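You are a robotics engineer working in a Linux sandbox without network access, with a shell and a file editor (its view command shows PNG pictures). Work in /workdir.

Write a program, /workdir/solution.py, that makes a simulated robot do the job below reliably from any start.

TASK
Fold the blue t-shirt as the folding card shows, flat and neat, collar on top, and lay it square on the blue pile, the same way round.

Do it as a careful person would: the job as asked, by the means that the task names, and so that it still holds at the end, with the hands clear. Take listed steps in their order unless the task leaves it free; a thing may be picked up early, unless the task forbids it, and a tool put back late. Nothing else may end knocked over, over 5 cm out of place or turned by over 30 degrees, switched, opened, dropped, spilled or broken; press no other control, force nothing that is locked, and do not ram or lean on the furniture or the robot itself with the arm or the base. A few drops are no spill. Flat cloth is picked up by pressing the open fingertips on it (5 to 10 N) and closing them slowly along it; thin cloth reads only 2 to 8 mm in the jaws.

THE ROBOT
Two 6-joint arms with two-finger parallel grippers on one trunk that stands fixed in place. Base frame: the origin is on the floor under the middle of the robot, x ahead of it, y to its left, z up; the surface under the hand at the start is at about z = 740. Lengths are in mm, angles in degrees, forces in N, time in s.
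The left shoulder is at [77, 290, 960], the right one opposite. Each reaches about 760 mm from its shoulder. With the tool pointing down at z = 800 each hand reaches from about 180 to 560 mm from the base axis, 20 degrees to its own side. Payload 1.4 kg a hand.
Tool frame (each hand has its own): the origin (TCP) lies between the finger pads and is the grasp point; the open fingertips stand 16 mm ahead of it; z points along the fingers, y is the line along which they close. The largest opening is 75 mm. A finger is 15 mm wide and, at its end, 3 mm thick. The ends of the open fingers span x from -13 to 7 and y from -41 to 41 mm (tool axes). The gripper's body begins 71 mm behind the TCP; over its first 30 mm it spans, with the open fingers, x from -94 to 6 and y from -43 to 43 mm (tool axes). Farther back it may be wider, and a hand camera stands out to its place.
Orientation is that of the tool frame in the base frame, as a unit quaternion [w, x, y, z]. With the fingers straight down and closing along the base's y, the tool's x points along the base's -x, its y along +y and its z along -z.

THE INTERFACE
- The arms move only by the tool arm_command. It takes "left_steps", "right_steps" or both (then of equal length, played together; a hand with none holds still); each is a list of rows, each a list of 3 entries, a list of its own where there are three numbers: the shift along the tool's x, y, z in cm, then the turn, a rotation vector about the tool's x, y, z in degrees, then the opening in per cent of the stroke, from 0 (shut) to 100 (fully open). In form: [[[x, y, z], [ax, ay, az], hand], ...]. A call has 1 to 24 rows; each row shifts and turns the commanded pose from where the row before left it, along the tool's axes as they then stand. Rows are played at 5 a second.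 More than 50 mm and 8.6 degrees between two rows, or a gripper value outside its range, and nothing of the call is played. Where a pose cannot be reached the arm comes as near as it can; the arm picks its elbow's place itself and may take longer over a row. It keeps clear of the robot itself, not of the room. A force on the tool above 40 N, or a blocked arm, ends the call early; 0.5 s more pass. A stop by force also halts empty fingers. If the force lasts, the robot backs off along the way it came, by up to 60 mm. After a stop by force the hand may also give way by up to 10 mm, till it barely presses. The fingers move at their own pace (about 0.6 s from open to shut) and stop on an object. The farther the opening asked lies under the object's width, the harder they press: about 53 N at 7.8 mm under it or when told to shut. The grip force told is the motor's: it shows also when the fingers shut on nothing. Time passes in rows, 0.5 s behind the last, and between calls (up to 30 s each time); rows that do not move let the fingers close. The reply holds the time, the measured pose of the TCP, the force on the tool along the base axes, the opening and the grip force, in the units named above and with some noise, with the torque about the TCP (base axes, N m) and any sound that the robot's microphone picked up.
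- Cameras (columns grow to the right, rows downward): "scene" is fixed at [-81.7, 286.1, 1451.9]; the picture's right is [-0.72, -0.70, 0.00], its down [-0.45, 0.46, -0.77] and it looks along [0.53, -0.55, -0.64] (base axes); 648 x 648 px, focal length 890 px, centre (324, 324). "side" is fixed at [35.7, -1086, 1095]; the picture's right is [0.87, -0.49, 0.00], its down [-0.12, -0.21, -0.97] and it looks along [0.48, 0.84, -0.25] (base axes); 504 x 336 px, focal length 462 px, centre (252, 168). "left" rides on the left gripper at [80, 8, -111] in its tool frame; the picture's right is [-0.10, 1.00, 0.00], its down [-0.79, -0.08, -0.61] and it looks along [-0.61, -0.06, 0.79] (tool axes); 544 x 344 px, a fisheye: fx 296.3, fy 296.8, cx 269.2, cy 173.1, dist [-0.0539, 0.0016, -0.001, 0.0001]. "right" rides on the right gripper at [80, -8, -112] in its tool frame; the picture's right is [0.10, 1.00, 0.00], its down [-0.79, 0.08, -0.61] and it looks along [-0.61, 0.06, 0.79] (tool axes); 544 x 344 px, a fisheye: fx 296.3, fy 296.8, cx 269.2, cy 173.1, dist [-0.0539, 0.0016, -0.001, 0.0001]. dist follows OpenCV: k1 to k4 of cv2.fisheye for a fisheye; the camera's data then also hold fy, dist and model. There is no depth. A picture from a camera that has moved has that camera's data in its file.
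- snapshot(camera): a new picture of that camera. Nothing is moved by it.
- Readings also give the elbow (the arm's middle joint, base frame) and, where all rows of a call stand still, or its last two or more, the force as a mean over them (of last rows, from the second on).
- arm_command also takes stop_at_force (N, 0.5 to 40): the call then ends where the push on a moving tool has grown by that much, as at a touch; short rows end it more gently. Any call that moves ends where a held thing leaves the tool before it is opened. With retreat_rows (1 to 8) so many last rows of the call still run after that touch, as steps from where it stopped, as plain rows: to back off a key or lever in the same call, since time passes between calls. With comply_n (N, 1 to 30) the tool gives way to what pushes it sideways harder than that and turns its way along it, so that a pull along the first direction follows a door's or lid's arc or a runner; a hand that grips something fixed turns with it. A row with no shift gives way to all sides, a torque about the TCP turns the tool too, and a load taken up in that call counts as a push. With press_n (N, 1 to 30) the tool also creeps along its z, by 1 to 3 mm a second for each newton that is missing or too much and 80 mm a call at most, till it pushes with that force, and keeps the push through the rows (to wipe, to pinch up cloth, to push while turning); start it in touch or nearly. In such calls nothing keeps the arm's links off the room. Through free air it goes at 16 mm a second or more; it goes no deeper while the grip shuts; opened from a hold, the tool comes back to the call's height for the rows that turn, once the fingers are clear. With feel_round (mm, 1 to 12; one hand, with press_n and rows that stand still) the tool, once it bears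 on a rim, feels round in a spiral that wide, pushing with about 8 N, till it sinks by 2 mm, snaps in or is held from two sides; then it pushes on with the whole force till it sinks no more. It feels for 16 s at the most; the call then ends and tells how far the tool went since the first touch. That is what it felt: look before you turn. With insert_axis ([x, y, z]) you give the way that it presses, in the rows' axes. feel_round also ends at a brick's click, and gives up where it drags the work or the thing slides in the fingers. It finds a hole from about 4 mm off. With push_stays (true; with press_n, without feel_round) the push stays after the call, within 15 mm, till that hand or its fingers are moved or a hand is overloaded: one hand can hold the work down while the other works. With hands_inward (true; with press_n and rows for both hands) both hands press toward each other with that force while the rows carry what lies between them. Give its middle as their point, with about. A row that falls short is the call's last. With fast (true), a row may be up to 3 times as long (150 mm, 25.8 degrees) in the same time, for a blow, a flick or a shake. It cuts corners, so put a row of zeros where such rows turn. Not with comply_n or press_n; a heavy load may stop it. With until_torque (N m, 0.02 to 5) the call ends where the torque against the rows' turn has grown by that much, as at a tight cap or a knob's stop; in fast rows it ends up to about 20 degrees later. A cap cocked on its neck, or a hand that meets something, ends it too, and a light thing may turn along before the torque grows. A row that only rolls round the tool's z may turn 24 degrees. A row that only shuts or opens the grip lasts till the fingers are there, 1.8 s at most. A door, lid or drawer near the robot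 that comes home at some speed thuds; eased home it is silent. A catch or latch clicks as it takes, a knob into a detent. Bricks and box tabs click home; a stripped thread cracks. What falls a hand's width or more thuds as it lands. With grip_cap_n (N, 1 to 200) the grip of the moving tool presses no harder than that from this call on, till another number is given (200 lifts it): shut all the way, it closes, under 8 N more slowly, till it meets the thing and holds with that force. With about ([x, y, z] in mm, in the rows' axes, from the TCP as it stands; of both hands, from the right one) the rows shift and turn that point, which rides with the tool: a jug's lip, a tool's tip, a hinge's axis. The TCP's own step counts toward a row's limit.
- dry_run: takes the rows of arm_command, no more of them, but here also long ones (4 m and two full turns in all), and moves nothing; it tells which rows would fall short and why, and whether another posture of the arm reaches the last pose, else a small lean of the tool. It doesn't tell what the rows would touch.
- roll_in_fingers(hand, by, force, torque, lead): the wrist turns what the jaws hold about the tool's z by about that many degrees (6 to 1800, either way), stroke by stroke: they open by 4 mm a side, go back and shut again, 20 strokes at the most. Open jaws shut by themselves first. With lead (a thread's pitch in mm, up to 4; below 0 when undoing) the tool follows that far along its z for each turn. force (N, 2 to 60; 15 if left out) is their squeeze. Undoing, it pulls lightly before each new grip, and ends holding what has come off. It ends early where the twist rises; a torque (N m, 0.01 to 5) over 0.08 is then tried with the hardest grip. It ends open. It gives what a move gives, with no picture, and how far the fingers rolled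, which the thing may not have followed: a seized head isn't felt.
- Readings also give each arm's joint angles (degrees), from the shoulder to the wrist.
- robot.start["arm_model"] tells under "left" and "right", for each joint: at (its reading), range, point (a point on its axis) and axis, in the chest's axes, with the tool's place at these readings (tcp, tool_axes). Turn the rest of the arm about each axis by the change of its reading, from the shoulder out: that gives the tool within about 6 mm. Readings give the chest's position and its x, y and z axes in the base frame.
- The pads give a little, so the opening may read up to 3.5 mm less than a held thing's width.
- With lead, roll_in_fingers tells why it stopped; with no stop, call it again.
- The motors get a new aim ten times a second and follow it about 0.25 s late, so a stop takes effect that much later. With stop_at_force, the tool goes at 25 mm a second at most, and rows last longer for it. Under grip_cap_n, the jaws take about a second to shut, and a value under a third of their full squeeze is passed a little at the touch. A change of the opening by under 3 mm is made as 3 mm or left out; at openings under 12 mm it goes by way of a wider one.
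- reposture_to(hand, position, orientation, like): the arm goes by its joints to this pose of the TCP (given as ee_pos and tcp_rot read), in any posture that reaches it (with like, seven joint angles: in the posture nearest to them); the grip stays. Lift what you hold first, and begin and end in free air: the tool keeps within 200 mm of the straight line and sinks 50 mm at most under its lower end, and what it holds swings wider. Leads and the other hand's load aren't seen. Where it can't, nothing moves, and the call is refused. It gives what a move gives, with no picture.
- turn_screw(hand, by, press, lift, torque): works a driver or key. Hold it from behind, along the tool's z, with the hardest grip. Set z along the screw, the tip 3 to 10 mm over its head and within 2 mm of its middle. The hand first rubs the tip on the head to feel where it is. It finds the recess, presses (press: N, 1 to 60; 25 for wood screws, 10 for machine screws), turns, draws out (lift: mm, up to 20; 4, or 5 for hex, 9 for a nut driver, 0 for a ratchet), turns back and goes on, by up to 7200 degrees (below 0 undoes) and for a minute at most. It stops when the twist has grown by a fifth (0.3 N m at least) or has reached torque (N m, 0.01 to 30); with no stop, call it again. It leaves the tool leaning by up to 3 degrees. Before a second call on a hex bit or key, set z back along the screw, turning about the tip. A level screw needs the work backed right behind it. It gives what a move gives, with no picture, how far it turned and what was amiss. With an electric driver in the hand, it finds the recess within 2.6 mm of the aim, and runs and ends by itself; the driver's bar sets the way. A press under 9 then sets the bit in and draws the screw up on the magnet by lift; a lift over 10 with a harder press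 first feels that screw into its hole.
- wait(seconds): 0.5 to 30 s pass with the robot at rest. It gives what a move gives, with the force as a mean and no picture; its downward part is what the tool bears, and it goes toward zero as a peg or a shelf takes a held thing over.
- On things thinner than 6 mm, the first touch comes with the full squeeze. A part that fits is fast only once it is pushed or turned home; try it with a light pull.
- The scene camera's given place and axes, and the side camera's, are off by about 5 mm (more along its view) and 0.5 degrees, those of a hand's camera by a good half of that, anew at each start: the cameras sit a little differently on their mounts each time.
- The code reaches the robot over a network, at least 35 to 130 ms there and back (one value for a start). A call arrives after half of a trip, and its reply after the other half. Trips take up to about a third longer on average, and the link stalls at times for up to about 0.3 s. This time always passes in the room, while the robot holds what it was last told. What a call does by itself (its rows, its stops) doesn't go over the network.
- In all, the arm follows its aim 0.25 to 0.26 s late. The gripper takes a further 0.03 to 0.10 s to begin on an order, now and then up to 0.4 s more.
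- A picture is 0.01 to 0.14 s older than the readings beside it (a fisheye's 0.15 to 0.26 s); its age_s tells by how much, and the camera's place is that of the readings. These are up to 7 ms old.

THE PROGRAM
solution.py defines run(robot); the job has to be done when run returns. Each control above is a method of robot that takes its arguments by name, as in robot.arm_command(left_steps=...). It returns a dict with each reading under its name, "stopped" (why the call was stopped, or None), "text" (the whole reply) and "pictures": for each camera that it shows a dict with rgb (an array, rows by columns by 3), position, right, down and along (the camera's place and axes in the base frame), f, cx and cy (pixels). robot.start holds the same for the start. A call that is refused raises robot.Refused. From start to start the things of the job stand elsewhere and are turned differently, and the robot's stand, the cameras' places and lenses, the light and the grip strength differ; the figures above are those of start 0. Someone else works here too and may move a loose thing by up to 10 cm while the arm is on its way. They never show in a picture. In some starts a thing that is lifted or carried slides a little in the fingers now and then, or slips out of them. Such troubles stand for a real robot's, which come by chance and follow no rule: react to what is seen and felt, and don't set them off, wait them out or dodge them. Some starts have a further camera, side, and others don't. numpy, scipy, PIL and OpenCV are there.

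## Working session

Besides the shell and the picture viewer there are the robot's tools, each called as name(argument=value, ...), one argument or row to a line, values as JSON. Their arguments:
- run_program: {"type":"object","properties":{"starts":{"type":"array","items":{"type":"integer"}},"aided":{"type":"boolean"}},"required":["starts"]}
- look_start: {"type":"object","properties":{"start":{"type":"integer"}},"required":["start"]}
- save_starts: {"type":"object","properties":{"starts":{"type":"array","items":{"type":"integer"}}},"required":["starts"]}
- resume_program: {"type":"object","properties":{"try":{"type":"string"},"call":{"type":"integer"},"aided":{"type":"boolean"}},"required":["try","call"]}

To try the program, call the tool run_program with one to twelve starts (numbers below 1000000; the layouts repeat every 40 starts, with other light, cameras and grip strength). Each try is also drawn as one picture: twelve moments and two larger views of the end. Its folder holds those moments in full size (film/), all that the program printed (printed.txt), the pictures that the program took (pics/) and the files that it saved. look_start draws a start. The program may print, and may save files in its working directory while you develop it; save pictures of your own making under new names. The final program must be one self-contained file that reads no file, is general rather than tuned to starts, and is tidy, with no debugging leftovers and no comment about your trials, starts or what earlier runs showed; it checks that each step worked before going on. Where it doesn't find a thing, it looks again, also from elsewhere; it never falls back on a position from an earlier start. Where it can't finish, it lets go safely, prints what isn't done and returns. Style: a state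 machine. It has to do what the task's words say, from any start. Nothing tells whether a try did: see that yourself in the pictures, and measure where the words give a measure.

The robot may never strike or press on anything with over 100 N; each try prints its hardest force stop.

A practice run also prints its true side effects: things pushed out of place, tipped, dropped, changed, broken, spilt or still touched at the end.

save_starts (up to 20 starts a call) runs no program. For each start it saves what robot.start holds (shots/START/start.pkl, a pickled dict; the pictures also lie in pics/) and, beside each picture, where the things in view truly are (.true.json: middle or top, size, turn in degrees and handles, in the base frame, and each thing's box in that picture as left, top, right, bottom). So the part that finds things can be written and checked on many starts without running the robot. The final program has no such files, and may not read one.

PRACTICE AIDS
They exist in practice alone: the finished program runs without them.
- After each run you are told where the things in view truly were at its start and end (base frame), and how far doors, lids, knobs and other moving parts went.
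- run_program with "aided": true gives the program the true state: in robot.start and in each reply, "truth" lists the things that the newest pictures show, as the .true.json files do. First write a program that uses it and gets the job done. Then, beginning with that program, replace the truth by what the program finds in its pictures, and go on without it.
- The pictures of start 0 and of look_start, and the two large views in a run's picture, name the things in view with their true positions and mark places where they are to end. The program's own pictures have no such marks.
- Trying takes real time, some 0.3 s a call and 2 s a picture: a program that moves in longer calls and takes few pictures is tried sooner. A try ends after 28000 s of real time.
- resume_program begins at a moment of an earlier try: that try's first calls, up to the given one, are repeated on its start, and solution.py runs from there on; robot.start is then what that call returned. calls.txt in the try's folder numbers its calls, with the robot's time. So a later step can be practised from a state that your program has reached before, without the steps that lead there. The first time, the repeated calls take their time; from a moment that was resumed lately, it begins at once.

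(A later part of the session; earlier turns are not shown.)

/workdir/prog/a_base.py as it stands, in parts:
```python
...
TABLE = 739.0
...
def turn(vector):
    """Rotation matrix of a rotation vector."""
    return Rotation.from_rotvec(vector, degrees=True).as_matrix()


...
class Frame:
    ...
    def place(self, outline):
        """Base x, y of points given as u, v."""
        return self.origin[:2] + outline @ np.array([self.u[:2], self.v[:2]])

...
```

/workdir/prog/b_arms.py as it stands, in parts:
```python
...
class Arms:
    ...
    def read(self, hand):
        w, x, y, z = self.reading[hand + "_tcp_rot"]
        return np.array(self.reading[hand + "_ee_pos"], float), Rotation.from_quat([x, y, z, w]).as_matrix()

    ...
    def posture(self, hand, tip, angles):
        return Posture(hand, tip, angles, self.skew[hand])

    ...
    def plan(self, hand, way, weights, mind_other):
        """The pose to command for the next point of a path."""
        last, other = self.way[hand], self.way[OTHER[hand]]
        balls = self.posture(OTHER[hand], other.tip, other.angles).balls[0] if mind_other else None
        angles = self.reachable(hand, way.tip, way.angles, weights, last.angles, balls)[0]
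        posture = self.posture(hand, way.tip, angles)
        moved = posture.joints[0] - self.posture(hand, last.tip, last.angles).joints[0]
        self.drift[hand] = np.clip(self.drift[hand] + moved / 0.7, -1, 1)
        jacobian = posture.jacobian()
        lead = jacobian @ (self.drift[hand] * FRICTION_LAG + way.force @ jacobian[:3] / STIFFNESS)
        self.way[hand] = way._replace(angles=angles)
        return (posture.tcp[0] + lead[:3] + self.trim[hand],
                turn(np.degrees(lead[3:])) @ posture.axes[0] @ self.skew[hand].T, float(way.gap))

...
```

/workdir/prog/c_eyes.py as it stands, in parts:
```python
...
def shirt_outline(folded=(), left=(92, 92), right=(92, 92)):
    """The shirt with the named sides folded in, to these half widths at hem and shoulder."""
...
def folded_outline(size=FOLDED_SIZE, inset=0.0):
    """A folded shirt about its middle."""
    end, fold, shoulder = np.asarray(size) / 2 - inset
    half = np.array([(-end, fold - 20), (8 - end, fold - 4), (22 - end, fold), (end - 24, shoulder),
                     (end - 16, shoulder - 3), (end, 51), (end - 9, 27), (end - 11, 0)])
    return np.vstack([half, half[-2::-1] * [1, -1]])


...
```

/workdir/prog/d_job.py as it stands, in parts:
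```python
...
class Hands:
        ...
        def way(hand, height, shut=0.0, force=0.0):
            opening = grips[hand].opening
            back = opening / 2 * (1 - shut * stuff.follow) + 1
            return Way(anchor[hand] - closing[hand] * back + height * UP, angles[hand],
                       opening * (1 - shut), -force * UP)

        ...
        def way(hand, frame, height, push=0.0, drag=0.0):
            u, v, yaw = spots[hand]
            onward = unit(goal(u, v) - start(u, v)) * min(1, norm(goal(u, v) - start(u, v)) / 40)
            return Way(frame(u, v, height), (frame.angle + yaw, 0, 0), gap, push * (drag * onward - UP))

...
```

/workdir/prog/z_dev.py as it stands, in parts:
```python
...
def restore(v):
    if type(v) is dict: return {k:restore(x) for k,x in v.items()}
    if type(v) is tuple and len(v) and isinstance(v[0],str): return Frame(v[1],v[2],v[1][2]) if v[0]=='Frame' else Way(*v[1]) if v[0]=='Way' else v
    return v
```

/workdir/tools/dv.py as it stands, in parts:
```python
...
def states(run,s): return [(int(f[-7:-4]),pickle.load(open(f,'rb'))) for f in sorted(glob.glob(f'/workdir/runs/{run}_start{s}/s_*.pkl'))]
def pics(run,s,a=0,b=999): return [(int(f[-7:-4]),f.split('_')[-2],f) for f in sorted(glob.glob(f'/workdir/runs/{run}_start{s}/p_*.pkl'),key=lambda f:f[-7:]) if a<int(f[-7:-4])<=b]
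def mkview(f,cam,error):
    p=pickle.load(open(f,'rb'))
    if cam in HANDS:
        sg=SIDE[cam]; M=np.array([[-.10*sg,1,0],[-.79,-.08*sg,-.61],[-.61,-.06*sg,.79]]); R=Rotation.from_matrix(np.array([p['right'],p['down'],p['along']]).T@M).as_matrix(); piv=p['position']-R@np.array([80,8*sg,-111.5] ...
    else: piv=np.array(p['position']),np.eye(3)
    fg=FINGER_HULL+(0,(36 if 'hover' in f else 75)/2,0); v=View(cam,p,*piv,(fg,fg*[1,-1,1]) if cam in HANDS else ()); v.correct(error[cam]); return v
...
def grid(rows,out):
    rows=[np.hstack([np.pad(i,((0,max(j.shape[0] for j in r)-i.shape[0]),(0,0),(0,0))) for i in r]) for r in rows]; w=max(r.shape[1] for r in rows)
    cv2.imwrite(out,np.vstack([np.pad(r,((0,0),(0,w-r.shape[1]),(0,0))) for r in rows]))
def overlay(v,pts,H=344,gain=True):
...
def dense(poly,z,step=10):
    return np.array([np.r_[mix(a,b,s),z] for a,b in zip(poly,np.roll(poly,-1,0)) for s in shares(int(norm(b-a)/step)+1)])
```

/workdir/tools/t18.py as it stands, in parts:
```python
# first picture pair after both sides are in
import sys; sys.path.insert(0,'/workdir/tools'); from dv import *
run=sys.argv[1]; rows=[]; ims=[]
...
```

```bash
cd /workdir && python3 - <<'EOF'
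import re
p='prog/b_arms.py'; s=open(p).read()
s=s.replace("turn(np.degrees(lead[3:])) @ posture.axes[0] @ self.skew[hand].T, float(way.gap))","turn(np.degrees(lead[3:])) @ posture.axes[0], float(way.gap))")
open(p,'w').write(s)
EOF
cat > tools/hov.py <<'EOF'
# hov.py out run start:state:k ... : hover pictures with the expected outline
import sys; sys.path.insert(0,'/workdir/tools'); from dv import *
run=sys.argv[2]; ims=[]
for a in sys.argv[3:]:
    s,name,k=a.split(':'); st=states(run,s); i=[i for i,(n,d) in enumerate(st) if d['name']==name][int(k)]
    d=st[i][1]; J=restore(d['job']); err=restore(d['eyes'])['error']; n1=st[i+1][0] if i+1<len(st) else 999
    for n,c,f in pics(run,s,st[i][0],n1):
        if 'hover' not in f: continue
        v=mkview(f,c,err)
        pts=dense(J['bundle'].place(folded_outline(J['size'])),TABLE+13,6) if name.startswith('lay') else dense(J['shirt'].place(shirt_outline(J['folded'],J['widths'].get(1,(92,92)),J['widths'].get(-1,(92,92)))),TABLE+3,6)
        im=overlay(v,pts)[60:,110:470].copy(); cv2.putText(im,a+' '+c[0],(3,15),0,.5,(0,255,255),1); ims.append(im)
grid([ims[i:i+4] for i in range(0,len(ims),4)],sys.argv[1])
EOF
python3 tools/hov.py v/a.png 018 29:fold_side:1 4:fold_side:2 28:fold_side:1 17:fold_side:1 7:lay_on_pile:0 7:lay_on_pile:1 38:lay_on_pile:0 0:lay_on_pile:0 17:lay_on_pile:0; grep -E 'shirt \[|T ' runs/018_start29/log.txt | head -6 | cut -c1-200
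```

```text
VARIANT 1 65 1
 shirt [235 33.2] 3.7 () {} None
 T survey own [[-2, -163, 3], [-7, 170, 3], [337, 261, 4], [346, -244, 4]] neck [429, 9, 3] corners [[-2, -163], [346, -244], [337, 261], [-7, 170]] top 9
 shirt [232.5 30.8] 1.4 (-1,) {1: array([92., 92]), -1: array([63.5, 94.7])} None
 T inspect_shirt own [[17, -42, 7], [-3, 167, 3], [341, 262, 3], [377, 60, 12]] neck [434, 11, 3] corners [[7, -58], [421, -87], [341, 262], [-3, 167]] top 26
 shirt [232.7 31.7] 2.7 (-1,) {1: array([92., 92]), -1: array([64.9, 98.2])} None
```

View /workdir/v/a.png

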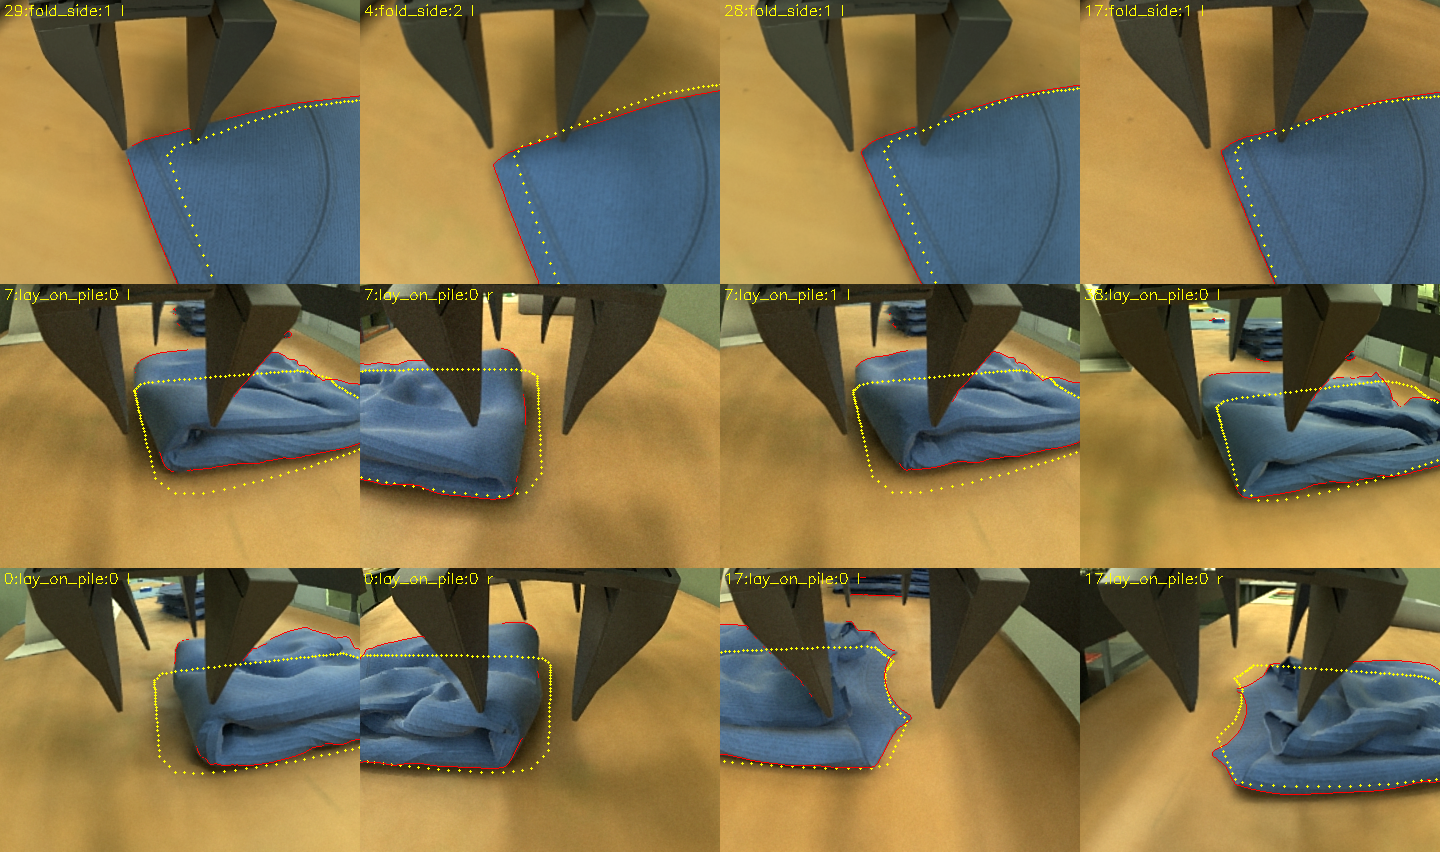

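```bash
cd /workdir && grep -n "^def " src/e[5-9].py src/lib4.py | cut -c1-120; cat src/e9.py | cut -c1-330; ls v | tr '\n' ' '
```

```text
src/e5.py:2:def pinch(b,F,G,P,outline=FLAT):
src/e5.py:20:def carry(b,F,H,goal,P,n=12):
src/e5.py:35:def view(b,F,tag):
src/e5.py:38:def mirror(p,a,c):
src/e5.py:40:def hem(b,F,sg,P,full):
src/e5.py:46:def sleeve(b,F,sg,P):
src/e5.py:52:def run(robot):
src/e6.py:2:def hem(b,F,sg,P):
src/e6.py:8:def sleeve(b,F,sg,P):
src/e6.py:14:def hem_up(b,F,P):
src/e6.py:18:def flip(b,F,Pl,P):
src/e6.py:36:def run(robot):
src/e7.py:2:def sleeve(b,F,sg,P):
src/e7.py:8:def hem_up(b,F,P):
src/e7.py:18:def flip(b,F,Pl,P):
src/e7.py:36:def run(robot):
src/e8.py:1:def hang(b,F,Pl,tilt=30,far=110,arc=.5,w=44,ins=32,endtilt=30,n=12):
src/e8.py:11:def page(b,F,Pl,gap=25,w=56,ins=42,k=.9,roll=0):
src/e8.py:23:def run(robot):
src/e9.py:2:def stereo(b,h,G,tag,z=170):
src/e9.py:6:def arc(b,h,p0,A0,T,A1,k,skew,n,rel,wt=(1,1,1)):
src/e9.py:12:def sleeve(b,F,sg,P):
src/e9.py:18:def repair(b,F,sg,P):
src/e9.py:24:def hem_up(b,F,P):
src/e9.py:29:def pat(b,h,G,spots,F,yaw,z):
src/e9.py:33:def hang(b,F,Pl,P):
src/e9.py:43:def run(robot):
src/lib4.py:2:def run_no(): return int(re.findall(r'runs/(\d+)',os.getcwd())[0]) if 'runs' in os.getcwd() else int(os.en
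src/lib4.py:3:def resume(robot,src,call):
src/lib4.py:12:def bundle(b,F):
src/lib4.py:16:def follow(b,tag,h,pts,wt=(3,1,1),**kw):
src/lib4.py:22:def grab(b,h,c,yaw,w,F=9,shift=np.zeros(3),top=45,nc=6):
src/lib4.py:29:def final_views(b,Pl):
src/lib4.py:32:def slide(b,h,B,T,F=4,w=75,at=(0,0)):
REL=((4,0,10),(10,0,22),(16,0,32),(24,6,32),(30,25,32),(30,70,32))
def stereo(b,h,G,tag,z=170):
    for v in(-45,0,45):
        A=solve(h,G(-30,0,z),(G.ang,-20,0))[0]; transit(b,{OTHER[h]:PARK[OTHER[h]],h:(G(-30,v,z),A,75)}); b.snap(h,tag=tag)
    pickle.dump((G.o,G.ang),open('f_%s.pkl'%tag,'wb'))
def arc(b,h,p0,A0,T,A1,k,skew,n,rel,wt=(1,1,1)):
    d=np.linalg.norm((T-p0)[:2])/2; pts=[]; A0=np.array(A0,float); A1=np.array(A1,float)
    for a in np.linspace(0,1,n+1)[1:]:
        s=(1-np.cos(np.pi*a))/2; pts.append((p0+(T-p0)*s+UP*k*d*np.sin(np.pi*a)*(1-skew*max(0,2*s-1)**.7),A0+a*(A1-A0),0))
    follow(b,'fold',h,pts,wt); b.snap(h); go=unit((T-p0)*[1,1,0]); A=angles(b.cmd[h][1]); log('   end',A,tip_of(b,h)-T)
    follow(b,'release',h,[(T+go*a+UP*z,A,g) for a,z,g in rel],wt)
def sleeve(b,F,sg,P):
    h=HAND[sg]; transit(b,{OTHER[h]:PARK[OTHER[h]]})
    g=dict(at=(P['su'],sg*(209+(P['su']-251)*.52)),inw=-sg*F.v,yaw=F.ang+sg*P['syaw'],w=P['sw'],ins=P['sins'],shift=1)
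    H=pinch(b,F,{h:g},dict(P,pics=0))[h]
    T=mirror(H['anchor']-H['off'],F(0,sg*P['v0']),F(400,sg*P['v1']))
    arc(b,h,H['tip'],H['A'],T+UP*P['hend'],(F.ang-sg*P['syaw'],0,sg*P['lean']),P['sk'],P['skew'],P['sn'],P['rel'])
def repair(b,F,sg,P):
    sh=[t for t in b.truth if 'neck' in t][0]; c=np.array(sh['own_corners'][(sg+1)//2],float); c[2]=TABLE
    if sg*(c-F.o)@F.v<105: return
    h=HAND[sg]; transit(b,{OTHER[h]:PARK[OTHER[h]]}); log('REPAIR',sg)
    tip,A=grab(b,h,c-sg*F.v*20,F.ang,36,8,top=25)
    arc(b,h,tip,A,F(15,sg*45,12),(F.ang,0,0),.8,0,8,REL); return True
def hem_up(b,F,P):
    h='right' if F(400,0)[1]<20 else 'left'; sg=1 if h=='left' else -1; transit(b,{OTHER[h]:PARK[OTHER[h]]})
    C=true_box(b.truth,F); C=C[np.argsort(C[:,0])]; v0=C[:2,1].mean(); v1=C[2:,1].mean()
    H=pinch(b,F,{h:dict(at=(0,v0),inw=F.u,yaw=F.ang-sg*90,w=P['uw'],ins=P['uins'],shift=.5)},dict(P,pics=0),rect(0,400,v0-92,v0+92),50,8)[h]
    arc(b,h,H['tip'],H['A'],F(P['uend']-P['uins'],v1,25),(F.ang-sg*90,0,sg*15),P['uk'],P['uskew'],16,((3,0,10),(9,2,20),(16,5,28),(24,12,28),(22,35,28),(0,70,28)),(2,3,1))
def pat(b,h,G,spots,F,yaw,z):
    for u,v in spots:
        c=G(u,v); A=solve(h,c,(G.ang+yaw,0,0),(4,1,4))[0]; Pz=lambda zz,f:(*pressed(h,*pose_of(c+UP*zz,A),f),60)
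        transit(b,{h:(c+UP*65,A,60)}); b.play('pat',{h:[Pz(40,0),Pz(z+6,0),Pz(z,F/2),Pz(z,F),Pz(z,F),Pz(z,F),Pz(z+10,0),Pz(65,0)]})
def hang(b,F,Pl,P):
    B,L,W=bundle(b,F); h='right'; transit(b,{'left':PARK['left']}); w=P['fw']
    tip0,A=grab(b,h,B(-L+P['fins']-w/2,0),B.ang+90,w); H=2*L-P['fcut']
    follow(b,'lift',h,[(tip0+B.u*P['fgo']*(1-np.cos(a*np.pi/2))+UP*290*a,A,0) for a in np.linspace(0,1,10)[1:]]); t0=tip0+B.u*P['fgo']+UP*290
    far=P['far']; top=Pl(far,0,H+25); R=lambda y,t:angles(rot(Pl.v,-t)@ori(y)); tilt=P['tilt']; arc=P['arc']
    follow(b,'swing',h,[(t0+(top-t0)*(1-np.cos(np.pi*a))/2,R(A[0]+(Pl.ang-90-A[0])*a,tilt),0) for a in np.linspace(0,1,24)[1:]]); b.snap('scene','left',tag='hang'); pts=[]
    for a in np.linspace(0,1,P['ln']+1):
        s,c=np.sin(a*np.pi/2),np.cos(a*np.pi/2); pts.append((Pl(far+(P['near']-far)*(arc*s+(1-arc)*a),0,16+(H-16)*(arc*c+(1-arc)*(1-a))),R(Pl.ang-90,tilt+a*(P['etilt']-tilt)),0))
    follow(b,'lay',h,pts); b.snap('scene',h); tip,A=pts[-1][:2]
    follow(b,'release',h,[(tip-Pl.u*a+UP*z,A,g) for a,z,g in((0,0,12),(2,0,24),(8,3,34),(12,20,34),(0,70,34))])
def run(robot):
    b=Body(robot); st=start_no(); F=true_shirt(robot.start['truth']); Pl=true_pile(robot.start['truth'])
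    P=dict(F=8,nc=5,su=330,syaw=10,sw=34,sins=22,v0=97,v1=100,sk=.85,skew=0,sn=12,hend=13,lean=0,rel=REL,uw=36,uins=41,uend=435,uk=.85,uskew=0,
           fw=44,fins=32,fcut=5,fgo=80,far=112,near=-92,arc=.5,tilt=0,etilt=30,ln=12,iron=0,push=0)
    P.update({3:dict(iron=1),17:dict(skew=.6,uskew=.5,push=1),25:dict(lean=-25,fw=34,fins=24),24:dict(syaw=27,fw=56,fins=44,iron=1),28:dict(sn=7,arc=1,far=125),7:dict(su=340,sins=30,sw=40,arc=0,push=1),
              20:dict(skew=.6,lean=-25,tilt=-20,etilt=20),23:dict(sk=1.05,skew=.6,ln=6),34:dict(sk=.6,uk=.6,ln=22),29:dict(syaw=-15,fgo=0,etilt=0),11:dict(hend=4,skew=.4,uk=1,fgo=160),38:dict(su=315,sins=18,sw=28,iron=1)}[st])
    for sg in (-1,1): sleeve(b,F,sg,P)
    stereo(b,'left',Frame(F(300,0),F.ang),'sides'); show_truth('sides',b.truth,F)
    if any([repair(b,F,sg,P) for sg in(-1,1)]): view(b,F,'repaired',40)
    hem_up(b,F,P); view(b,F,'up',200,0,'left',190)
    B,L,W=bundle(b,F); T=Frame((420,-50),0); transit(b,{'left':PARK['left']}); slide(b,'right',B,T)
    stereo(b,'right',T,'staged'); show_truth('staged',b.truth,T)
    if P['iron']:
        B,L,W=bundle(b,T); pat(b,'right',B,[(-L+12,-42),(-L+12,42)],15,0,8); stereo(b,'right',T,'ironed'); show_truth('ironed',b.truth,T)
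    hang(b,T,Pl,P); stereo(b,'right',Pl,'pile'); show_truth('pile',b.truth,Pl); b.snap('scene',tag='pile')
    if P['push']:
        B=Frame(Pl.o,Pl.ang); B.o[2]=Pl.o[2]; T=Frame(Pl(12,-12),Pl.ang); T.o[2]=Pl.o[2]; slide(b,'right',B,T)
        stereo(b,'right',Pl,'pushed'); show_truth('pushed',b.truth,Pl)
a.png a1.png a2.png a3.png b.png scenes0.png scenes1.png sides0.png sides1.png 
```

```bash
cd /workdir && python3 tools/pv.py v/a.png 300 018 "0 17 34" hang lay end_scene inspect_pile_right
```

```text
(no output)
```

View /workdir/v/a.png

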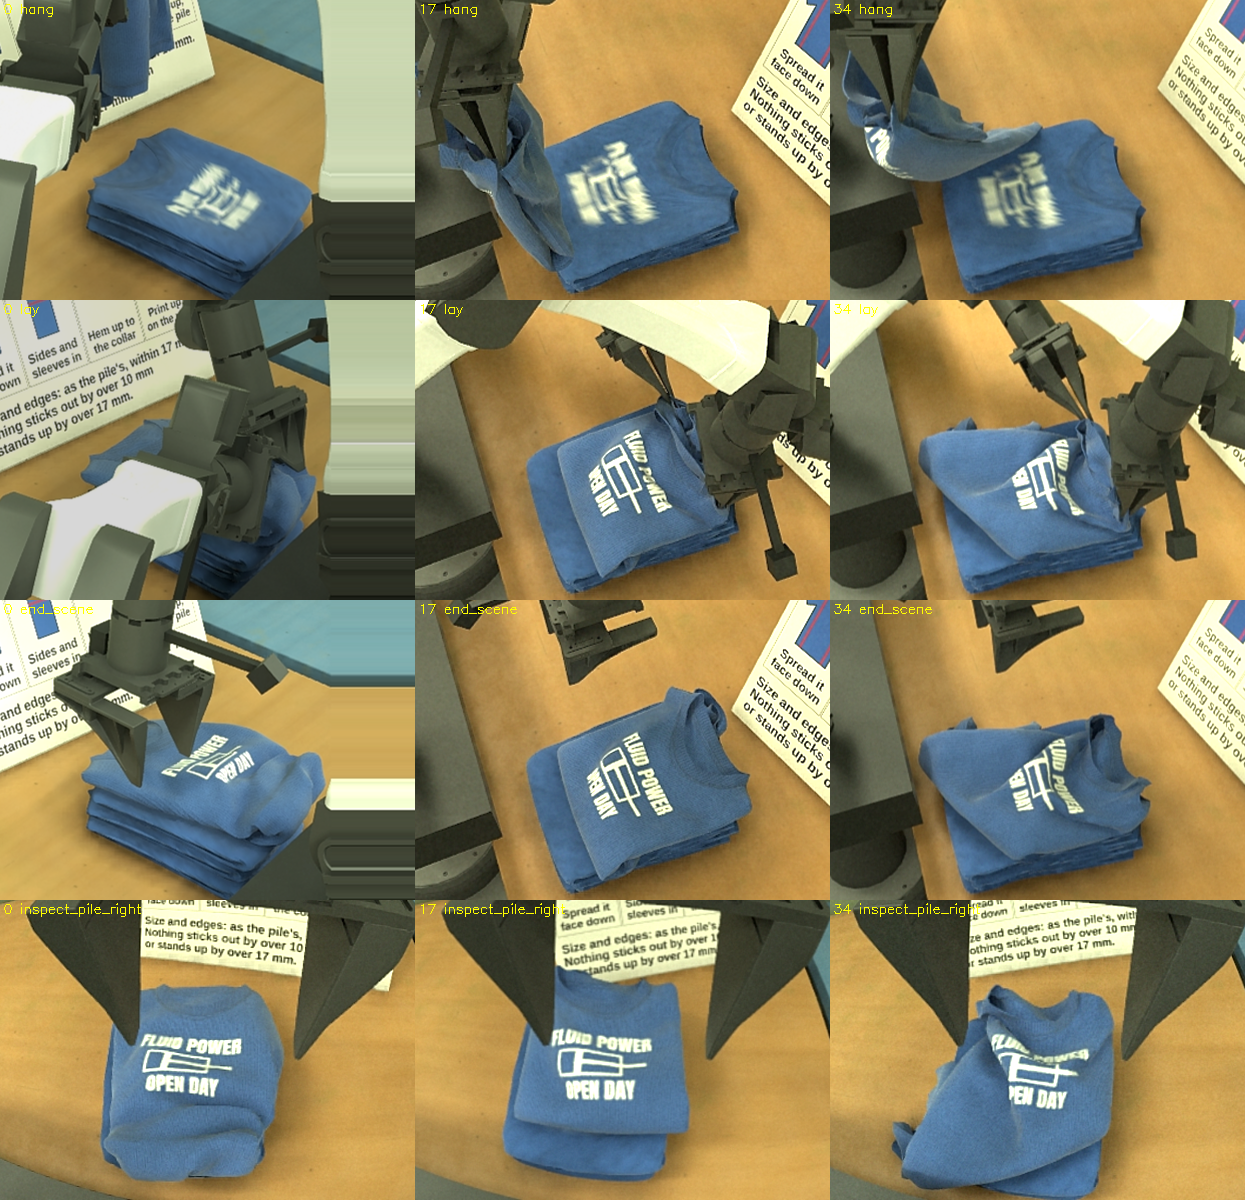

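```bash
cd /workdir && sed -n 18,60p src/e7.py | cut -c1-300; echo; cat src/e8.py | cut -c1-300; ls runs | sed 's/_start/ /' | awk '{a[$1]=a[$1]" "$2} END{for(k in a) print k, a[k]}' | sort; ls runs/013_start* | head -40 | tr '\n' ' '
```

```text
def flip(b,F,Pl,P):
    C=true_box(b.truth,F); C=C[np.argsort(C[:,0])]; u0=C[:2,0].mean(); vm=C[:2,1].mean(); h='right'
    transit(b,{'left':PARK['left']})
    H=pinch(b,F,{h:dict(at=(u0,vm),inw=F.u,yaw=F.ang+90,w=P['fw'],ins=P['fins'],shift=0,wt=(8,2,1))},dict(P,F=10),rect(u0,u0+220,vm-92,vm+92),130,20)[h]
    path=[]; A=H['A']; L=215
    for a in np.linspace(0,1,9)[1:]:
        tip=H['tip']+F.u*90*(1-np.cos(a*np.pi/2))+UP*300*a; A,t=solve(h,tip,H['A'],(3,1,1),near=A); path.append((*pose_of(tip,A),0))
    b.play('lift',{h:path}); b.snap(h,'scene','left')
    top=Pl(P['far'],0,L+25); R1=rot(Pl.v,-30)@ori(Pl.ang-90); A1=angles(R1); path=[]; A0=A; t0=tip
    for a in np.linspace(0,1,25)[1:]:
        tip=t0+(top-t0)*a; R=rot(Pl.v,-30)@ori(A0[0]+(Pl.ang-90-A0[0])*a); w=angles(R); A,t=solve(h,tip,w,(3,1,1),near=w); path.append((*pose_of(tip,A),0))
    log('top',A,t); b.play('swing',{h:path}); b.snap(h,'scene','left'); path=[]
    for a in np.linspace(0,1,13):
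        s,c=np.sin(a*np.pi/2),np.cos(a*np.pi/2); m=P['arc']
        tip=Pl(P['far']+(P['near']-P['far'])*(m*s+(1-m)*a),0,10+(L-10)*(m*c+(1-m)*(1-a))); A,t=solve(h,tip,A1,(3,1,1),near=A); path.append((*pose_of(tip,A),0))
    b.play('lay',{h:path[:7]}); b.snap(h,'scene'); b.play('lay',{h:path[7:]}); b.snap(h)
    b.play('release',{h:[(*pose_of(tip-Pl.u*a+UP*z,A),g) for a,z,g in((0,0,12),(4,0,24),(12,3,34),(24,15,34),(30,60,34))]})
    view(b,Pl,'pile',-60,0,'right',150); b.snap('scene')
def run(robot):
    b=Body(robot); st=start_no(); F=true_shirt(robot.start['truth'])
    P=dict(F=8,nc=5,pics=1,su=325,sw=34,sins=24,v0=90,v1=90,sk=.85,one=0,uv=66,ushift=.5,uw=36,uins=41,uend=425,uk=.85,fw=44,fins=32,far=110,near=-98,arc=.5)
    edge=dict(uw=40,uins=28)
    P.update({3:{},17:dict(edge,su=290),25:dict(sk=.6,uk=.6),24:dict(edge,v0=75,fins=50),28:dict(su=270,fw=60,fins=45),7:dict(one=1,su=290,sins=40),
              20:dict(edge,sk=.6,su=290,uk=1),23:dict(one=1,v0=75,su=305),34:dict(sk=1,arc=.9,uk=1)}[st])
    for sg in (-1,1): sleeve(b,F,sg,P)
    view(b,F,'sides'); hem_up(b,F,P); view(b,F,'up',200,0,'left',190)
    flip(b,F,true_pile(robot.start['truth']),P)

def hang(b,F,Pl,tilt=30,far=110,arc=.5,w=44,ins=32,endtilt=30,n=12):
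    B,L,W=bundle(b,F); h='right'; transit(b,{'left':PARK['left']})
    tip0,A=grab(b,h,B(-L+ins-w/2,0),B.ang+90,w); H=2*L
    follow(b,'lift',h,[(tip0+B.u*80*(1-np.cos(a*np.pi/2))+UP*300*a,A,0) for a in np.linspace(0,1,10)[1:]]); t0=tip0+B.u*80+UP*300
    top=Pl(far,0,H+20); R=lambda y,t:angles(rot(Pl.v,-t)@ori(y))
    follow(b,'swing',h,[(t0+(top-t0)*a,R(A[0]+(Pl.ang-90-A[0])*a,tilt),0) for a in np.linspace(0,1,24)[1:]]); b.snap('scene'); pts=[]
    for a in np.linspace(0,1,n+1):
        s,c=np.sin(a*np.pi/2),np.cos(a*np.pi/2); pts.append((Pl(far+(-98-far)*(arc*s+(1-arc)*a),0,14+(H-14)*(arc*c+(1-arc)*(1-a))),R(Pl.ang-90,tilt+a*(endtilt-tilt)),0))
    follow(b,'lay',h,pts); b.snap('scene'); tip,A=pts[-1][:2]
    follow(b,'release',h,[(tip-Pl.u*a+UP*z,A,g) for a,z,g in((0,0,12),(2,0,24),(8,3,34),(14,20,34),(10,70,34))]); final_views(b,Pl)
def page(b,F,Pl,gap=25,w=56,ins=42,k=.9,roll=0):
    B,L,W=bundle(b,F); h='right'; transit(b,{'left':PARK['left']})
    T=Frame(Pl(15,95+gap+W),Pl.ang); slide(b,h,B,T)
    transit(b,{h:(T(-40,0,220),solve(h,T(-40,0,220),(T.ang,-10,0))[0],75)}); b.snap(h); show_truth('staged',b.truth,T)
    B,L,W=bundle(b,T); tip0,A=grab(b,h,B(0,W-ins+w/2),B.ang,w); hinge=B(0,-W); r=2*W-20; end=Pl(0,-W+16,16); pts=[]
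    for a in np.linspace(0,1,11)[1:]:
        t=a*np.radians(125); pts.append((hinge+B.v*r*np.cos(t)+UP*(15+k*r*np.sin(t)),(B.ang+a*(Pl.ang-B.ang),0,roll*a),0))
    p=pts[-1][0]; follow(b,'turn',h,pts); b.snap('scene'); pts=[]
    for a in np.linspace(0,1,11)[1:]:
        q=p+(end-p)*a; q[2]=p[2]+(end[2]-p[2])*(1-(1-a)**1.5); pts.append((q,(Pl.ang,0,roll),0))
    follow(b,'drag',h,pts); b.snap('scene',h)
    follow(b,'release',h,[(end-Pl.v*a+UP*z,(Pl.ang,0,roll),g) for a,z,g in((0,0,14),(2,0,28),(8,3,40),(18,20,40),(20,70,40))]); final_views(b,Pl)
def run(robot):
    b,F,Pl=resume(robot,'010',31)
    [lambda:page(b,F,Pl),lambda:hang(b,F,Pl,tilt=0,endtilt=30),lambda:hang(b,F,Pl,tilt=60,endtilt=40,far=140,arc=1),lambda:page(b,F,Pl,roll=30)][(run_no()-11)%4]()
003  3
004  0 9
005  17 20 24 25 28 3
006  0 17 3
007  13 19 4 6
008  11 17 24 25 28 29 3 7
009  17 20 23 24 25 28 3 34 7
010  17 20 23 24 25 28 3 34 7
011  23
012  23
013  23
014  11 17 20 23 24 25 28 29 3 34 38 7
015  17 20 23 24 25 28 29 31 33 35 38 7
016  0
017  24 25 3 32 35 7
018  0 17 23 24 25 28 29 3 34 38 4 7
calls.txt cmd_032.pkl cmd_033.pkl cmd_034.pkl cmd_035.pkl cmd_036.pkl cmd_037.pkl cmd_038.pkl cmd_039.pkl cmd_040.pkl cmd_041.pkl cmd_042.pkl cmd_043.pkl cmd_044.pkl cmd_045.pkl cmd_046.pkl cmd_047.pkl cmd_048.pkl film film.png log.pkl log.txt pics printed.txt solution.py 
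```

```bash
cd /workdir && ls runs/015_start24 | grep pkl | grep -v cmd_ | tr '\n' ' '; H=230; CROP=.2,.8,.15,1 python3 tools/pv.py v/a1.png 230 015 "24 38 7 29 25 23" up staged pile_right pile_scene; CROP=.2,.8,.15,1 python3 tools/pv.py v/a2.png 230 014 "3 17 25 24 28 7/20 23 34 29 11 38" pile_right:1; python3 -c "
import cv2,numpy as np
a,b=cv2.imread('v/a1.png'),cv2.imread('v/a2.png'); cv2.imwrite('v/a.png',np.vstack([a,b]))"; for s in 24 38 7 29 25 23; do grep -E '^(pile|staged|up) ' runs/015_start$s/log.txt | grep -v '\[(' | tail -1 | cut -c1-250; done
```

```text
f_pile.pkl f_sides.pkl f_staged.pkl f_up.pkl log.pkl p_close_left_048.pkl p_close_right_049.pkl p_down_left_045.pkl p_down_right_046.pkl p_hang_scene_052.pkl p_hover_left_012.pkl p_hover_left_021.pkl p_hover_right_004.pkl p_hover_right_022.pkl p_lay_scene_054.pkl p_pile_right_057.pkl p_pile_scene_058.pkl p_sides_left_018.pkl p_staged_right_041.pkl p_up_left_028.pkl p_up_right_034.pkl pile own [[21, 73, 14], [35, -108, 8], [19, 28, 9], [-10, -56, 14]] neck [77, -11, 2] corners [[-130, -79], [54, -118], [75, 81], [-119, 90]] top 844.0
pile own [[53, 22, 2], [-120, -64, 4], [21, -41, 19], [137, 71, -52]] neck [-15, -76, 2] corners [[52, -64], [144, 76], [-105, 108], [-145, -68]] top 843.0
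pile own [[59, 53, 16], [63, -81, 10], [18, 54, 23], [9, -37, 15]] neck [92, 17, 2] corners [[-114, -74], [85, -83], [85, 98], [-114, 104]] top 841.0
pile own [[78, 95, 1], [47, -56, 15], [2, 22, 7], [41, -52, 18]] neck [98, -24, 2] corners [[72, -110], [101, 88], [-89, 92], [-117, -86]] top 846.0
pile own [[40, 76, 2], [40, -80, 13], [8, 44, 5], [4, -42, 11]] neck [89, -37, 2] corners [[69, -116], [115, 13], [-105, 89], [-125, -80]] top 848.0
pile own [[32, 67, 2], [-114, -63, -19], [4, -39, 18], [142, 27, -61]] neck [-51, -70, 5] corners [[123, -29], [150, 47], [-55, 130], [-143, -25]] top 844.0
```

View /workdir/v/a.png

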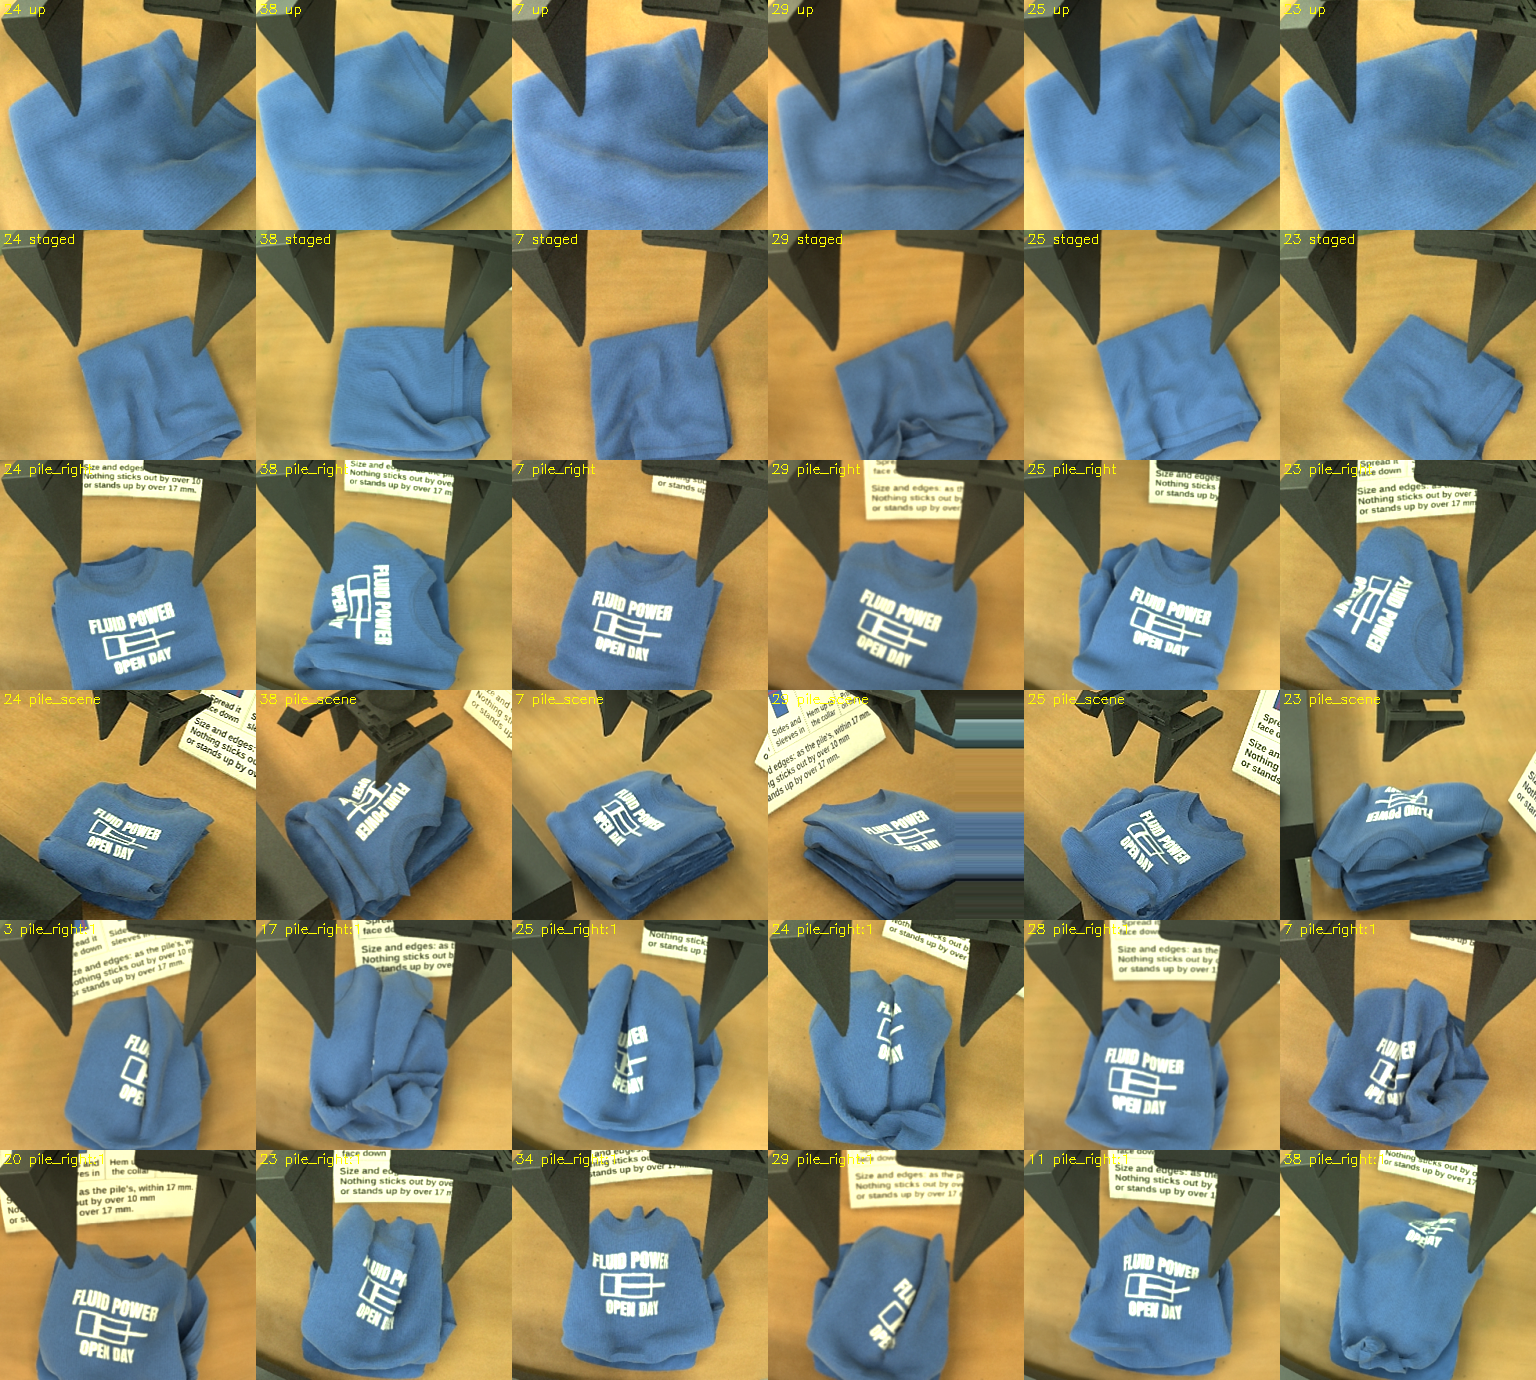

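```bash
cd /workdir && grep -n "press_n" src/*.py | cut -c1-260; grep -n -A6 "def pressed" src/*.py | cut -c1-220; for s in 24 38 7 29 25 23 17 28; do awk '/^(down|close)/{print}' runs/015_start$s/log.txt | grep -E 'left.*right|right.*left|\|' | head -0; done; grep -nE '^(hover|down|close|fold) ' runs/015_start24/log.txt | cut -c1-260 | sed -n 9,14p
```

```text
src/lib0.py:99:def pressed(h,p,R,F):
src/lib0.py-100-    q,_=ik(h,p,R); J=fk(h,q)[2][:3]/1000
src/lib0.py-101-    return fk(h,q-np.degrees(J.T@(UP*F)/K))[:2]
src/lib0.py-102-def lean(h,tip,R,D=502):
src/lib0.py-103-    for a in np.arange(0,80,1.):
src/lib0.py-104-        n=np.cross(UP,dirn(heading(tip-BASE[h]))); Ra=rot(n,-a)@R
src/lib0.py-105-        q,d=ik(h,tcp(tip,Ra),Ra)
```

```bash
cd /workdir && grep -l press_n runs/*/solution.py | tr '\n' ' '; echo; sed -n 1,60p runs/015_start24/log.txt | grep -nE 'down|close|fold' | cut -c1-260 | head -24; grep -h -B2 -A6 press_n runs/004_start0/solution.py | cut -c1-220 | head -50
```

```text
runs/003_start3/solution.py 
7:#5 down t6.2 real21 | r [ 555 -230 758] e[13 4 29] r[ 1 -3 -0] F[-1 0 8] g34.4 
9:#6 close t8.1 real57 | r [ 557 -222 758] e[12 -4 29] r[ 1 -3 0] F[-7 -3 7] g1.8 
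10:#7 fold t11.3 real103 | r [541 60 774] e[-0 -2 11] r[ 1 1 -0] F[1 0 2] g1.8 
19:#13 down t20.8 real133 | l [516 264 757] e[ 9 -1 23] r[-1 -2 -0] F[3 1 8] g34.0 
21:#14 close t22.6 real152 | l [518 256 757] e[ 6 7 25] r[-0 -2 -0] F[-7 1 8] g2.2 
22:#15 fold t26.0 real196 | l [543 -5 770] e[-6 4 7] r[1 1 1] F[-6 4 2] g2.0 
33:#23 down t36.5 real245 | l [217 76 762] e[ 8 -8 15] r[-2 -1 -0] F[-3 5 20] g35.3 | r [234 -82 762] e[10 9 16] r[ 2 -2 0] F[-1 -3 15] g35.8 
35:#24 close t38.4 real267 | l [225 75 761] e[ 8 -10 10] r[-2 -2 0] F[-2 2 10] g3.6 | r [241 -80 761] e[ 9 10 11] r[ 2 -3 -0] F[-2 -2 10] g5.8 
38:#25 fold t42.6 real318 | l [576 110 788] e[-2 -6 10] r[-1 0 -0] F[-1 -0 2] g3.4 | r [590 -47 791] e[-1 4 13] r[ 0 -0 -0] F[-1 -0 2] g3.8 
46:#31 down t55.0 real374 | r [519 17 766] e[10 4 20] r[ 1 -2 -0] F[2 1 5] g75.1 
51:#36 down t63.3 real448 | r [409 -31 766] e[ 5 3 11] r[ 1 -1 -1] F[-1 -1 4] g75.1 
```

```bash
cd /workdir && grep -n -B6 -A8 press_n runs/003_start3/solution.py | cut -c1-200 | head -50; grep -n -i -A3 press runs/003_start3/calls.txt | cut -c1-250 | head -20; ls runs/003_start3; head -c 2500 runs/003_start3/printed.txt
```

```text
30-    r=move('right',p,R,60)
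31-    r=move('right',p,R,60,n=2)
32-    robot.snapshot(camera='right')
33-    p[2]=730
34-    r=move('right',p,R,60,step=5,stop_at_force=6); print(r['text'])
35-    r=robot.arm_command(right_steps=[[[0,0,0],[0,0,0],60]]*3); show('still',r)
36:    r=robot.arm_command(right_steps=[[[0,0,0],[0,0,0],60]]*5,press_n=7); show('press',r); print(r['text'])
37:    r=robot.arm_command(right_steps=[[[0,0,0],[0,0,0],g] for g in (60,50,40,30,20,10,0,0,0)],press_n=7); show('pinch',r); print(r['text'])
38-    robot.snapshot(camera='right')
39-    cmd['right'][0]=np.array(r['right_ee_pos'])
40-    p=cmd['right'][0].copy(); q=p.copy()
41-    for a in (30,60,90,120,150,170):
42-        q=p+[0,125*(1-np.cos(np.radians(a))),110*np.sin(np.radians(a))]
43-        r=move('right',q,R,0,step=15)
44-        if a in (60,120,170): robot.snapshot(camera='scene')
45-    print(r['truth'])
calls.txt
film
film.png
pics
printed.txt
solution.py
/workdir/runs/003_start3 ['Refused', 'start']
[{'name': 'blue t-shirt', 'centre': [425.0, 40.0, 742.0], 'corners': [[196.0, -131.0, 742.0], [544.0, -210.0, 743.0], [534.0, 293.0, 742.0], [191.0, 202.0, 742.0]], 'top_z': 749.0, 'own_corners': [[196.0, -131.0, 742.0], [191.0, 202.0, 742.0], [534.0, 293.0, 742.0], [544.0, -210.0, 743.0]], 'lies_open': 1.0, 'neck': [628.0, 43.0, 742.0]}, {'name': 'folded blue t-shirt', 'centre': [378.0, -363.0, 792.0], 'size': [189.0, 229.0, 21.0], 'yaw': -109.0, 'tilt': 0, 'foot_top_z': [782.0, 802.0]}, {'name': 'folded blue t-shirt', 'centre': [386.0, -370.0, 771.0], 'size': [189.0, 229.0, 21.0], 'yaw': -107.0, 'tilt': 0, 'foot_top_z': [758.0, 783.0]}, {'name': 'folded blue t-shirt', 'centre': [382.0, -361.0, 750.0], 'size': [189.0, 229.0, 21.0], 'yaw': -110.0, 'tilt': 0, 'foot_top_z': [738.0, 762.0]}]
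[ 544. -210.  743.]
mv t 2.4 pos [393.5, -199.3, 902.7] err [-6.5  0.7  2.7] [ 0.2  0.7 -0.7] F [-4.3, -1.1, -0.2] gap 75.0 0.0 None [] real 2.0
time_s: 2.4
left_ee_pos: [338.6, 202.6, 972.5]
left_tcp_rot: [0.0, 0.004, 1.0, -0.005]
left_ft_force: [-0.9, 0.2, 0.0]
left_moment: [0.02, -0.02, 0.03]
left_finger_gap: 75.0
left_finger_force: 0.1
left_joint angles: [16.5, 14.1, 0.0, 90.5, 75.3, 89.4, 16.2]
left_elbow: [141.0, 276.1, 1216.1]
right_ee_pos: [393.5, -199.3, 902.7]
right_tcp_rot: [-0.006, 0.006, 1.0, 0.002]
right_ft_force: [-4.3, -1.1, -0.2]
right_moment: [0.06, 0.02, -0.06]
right_finger_gap: 75.0
right_finger_force: 0.0
right_joint angles: [14.7, 28.5, 0.0, 86.7, 65.5, 89.6, 15.4]
right_elbow: [200.9, -263.0, 1192.1]
right joints allow a turn about the tool's z of: [100.0, -140.0]
chest position: [-0.1, -0.1, 960.1]
chest axes: [[1.0, 0.0, 0.0], [0.0, 1.0, 0.0], [0.0, 0.0, 1.0]]
mv t 3.5 pos [394.3, -198.9, 902.4] err [-5.7  1.1  2.4] [ 0.3  0.5 -0.5] F [-3.5, -0.1, -0.5] gap 75.0 0.0 None [] real 2.8
mv t 4.5 pos [394.4, -198.9, 902.5] err [-5.6  1.1  2.5] [ 0.3  0.3 -0.5] F [-3.2, -0.2, -0.7] gap 75.0 0.1 None [] real 3.9
mv t 5.7 pos [394.4, -198.9, 902.5] err [-5.6  1.1  2.5] [ 0.3  0.3 -0.5] F [-2.8, -0.2, -0.6] gap 75.0 0.0 None [] real 4.7
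mv t 7.5 pos [527.0, -175.2, 805.6] err [-7.  -0.2  5.6] [ 0.8  1.3 -0.6] F [-2.7, -1.3, 0.5] gap 45.0 0.1 None [] real 6.9
mv t 8.6 pos [531.9, -174.3, 806.8] err [-2.1  0.7  6.8] [ 0.9  0.2 -0.5] F [-2.2, -0.6, 1.5] gap 45.0 0.0 None [] real 7.6
mv t 12.4 pos [545.9, -170.8, 760.4] err [11.9  4.2 30.4] [ 1.6 -2.6 -0.4] F [0.4, 0.3, 1.6] gap 45.0 0.0 stopped in row 14 (right ha
```

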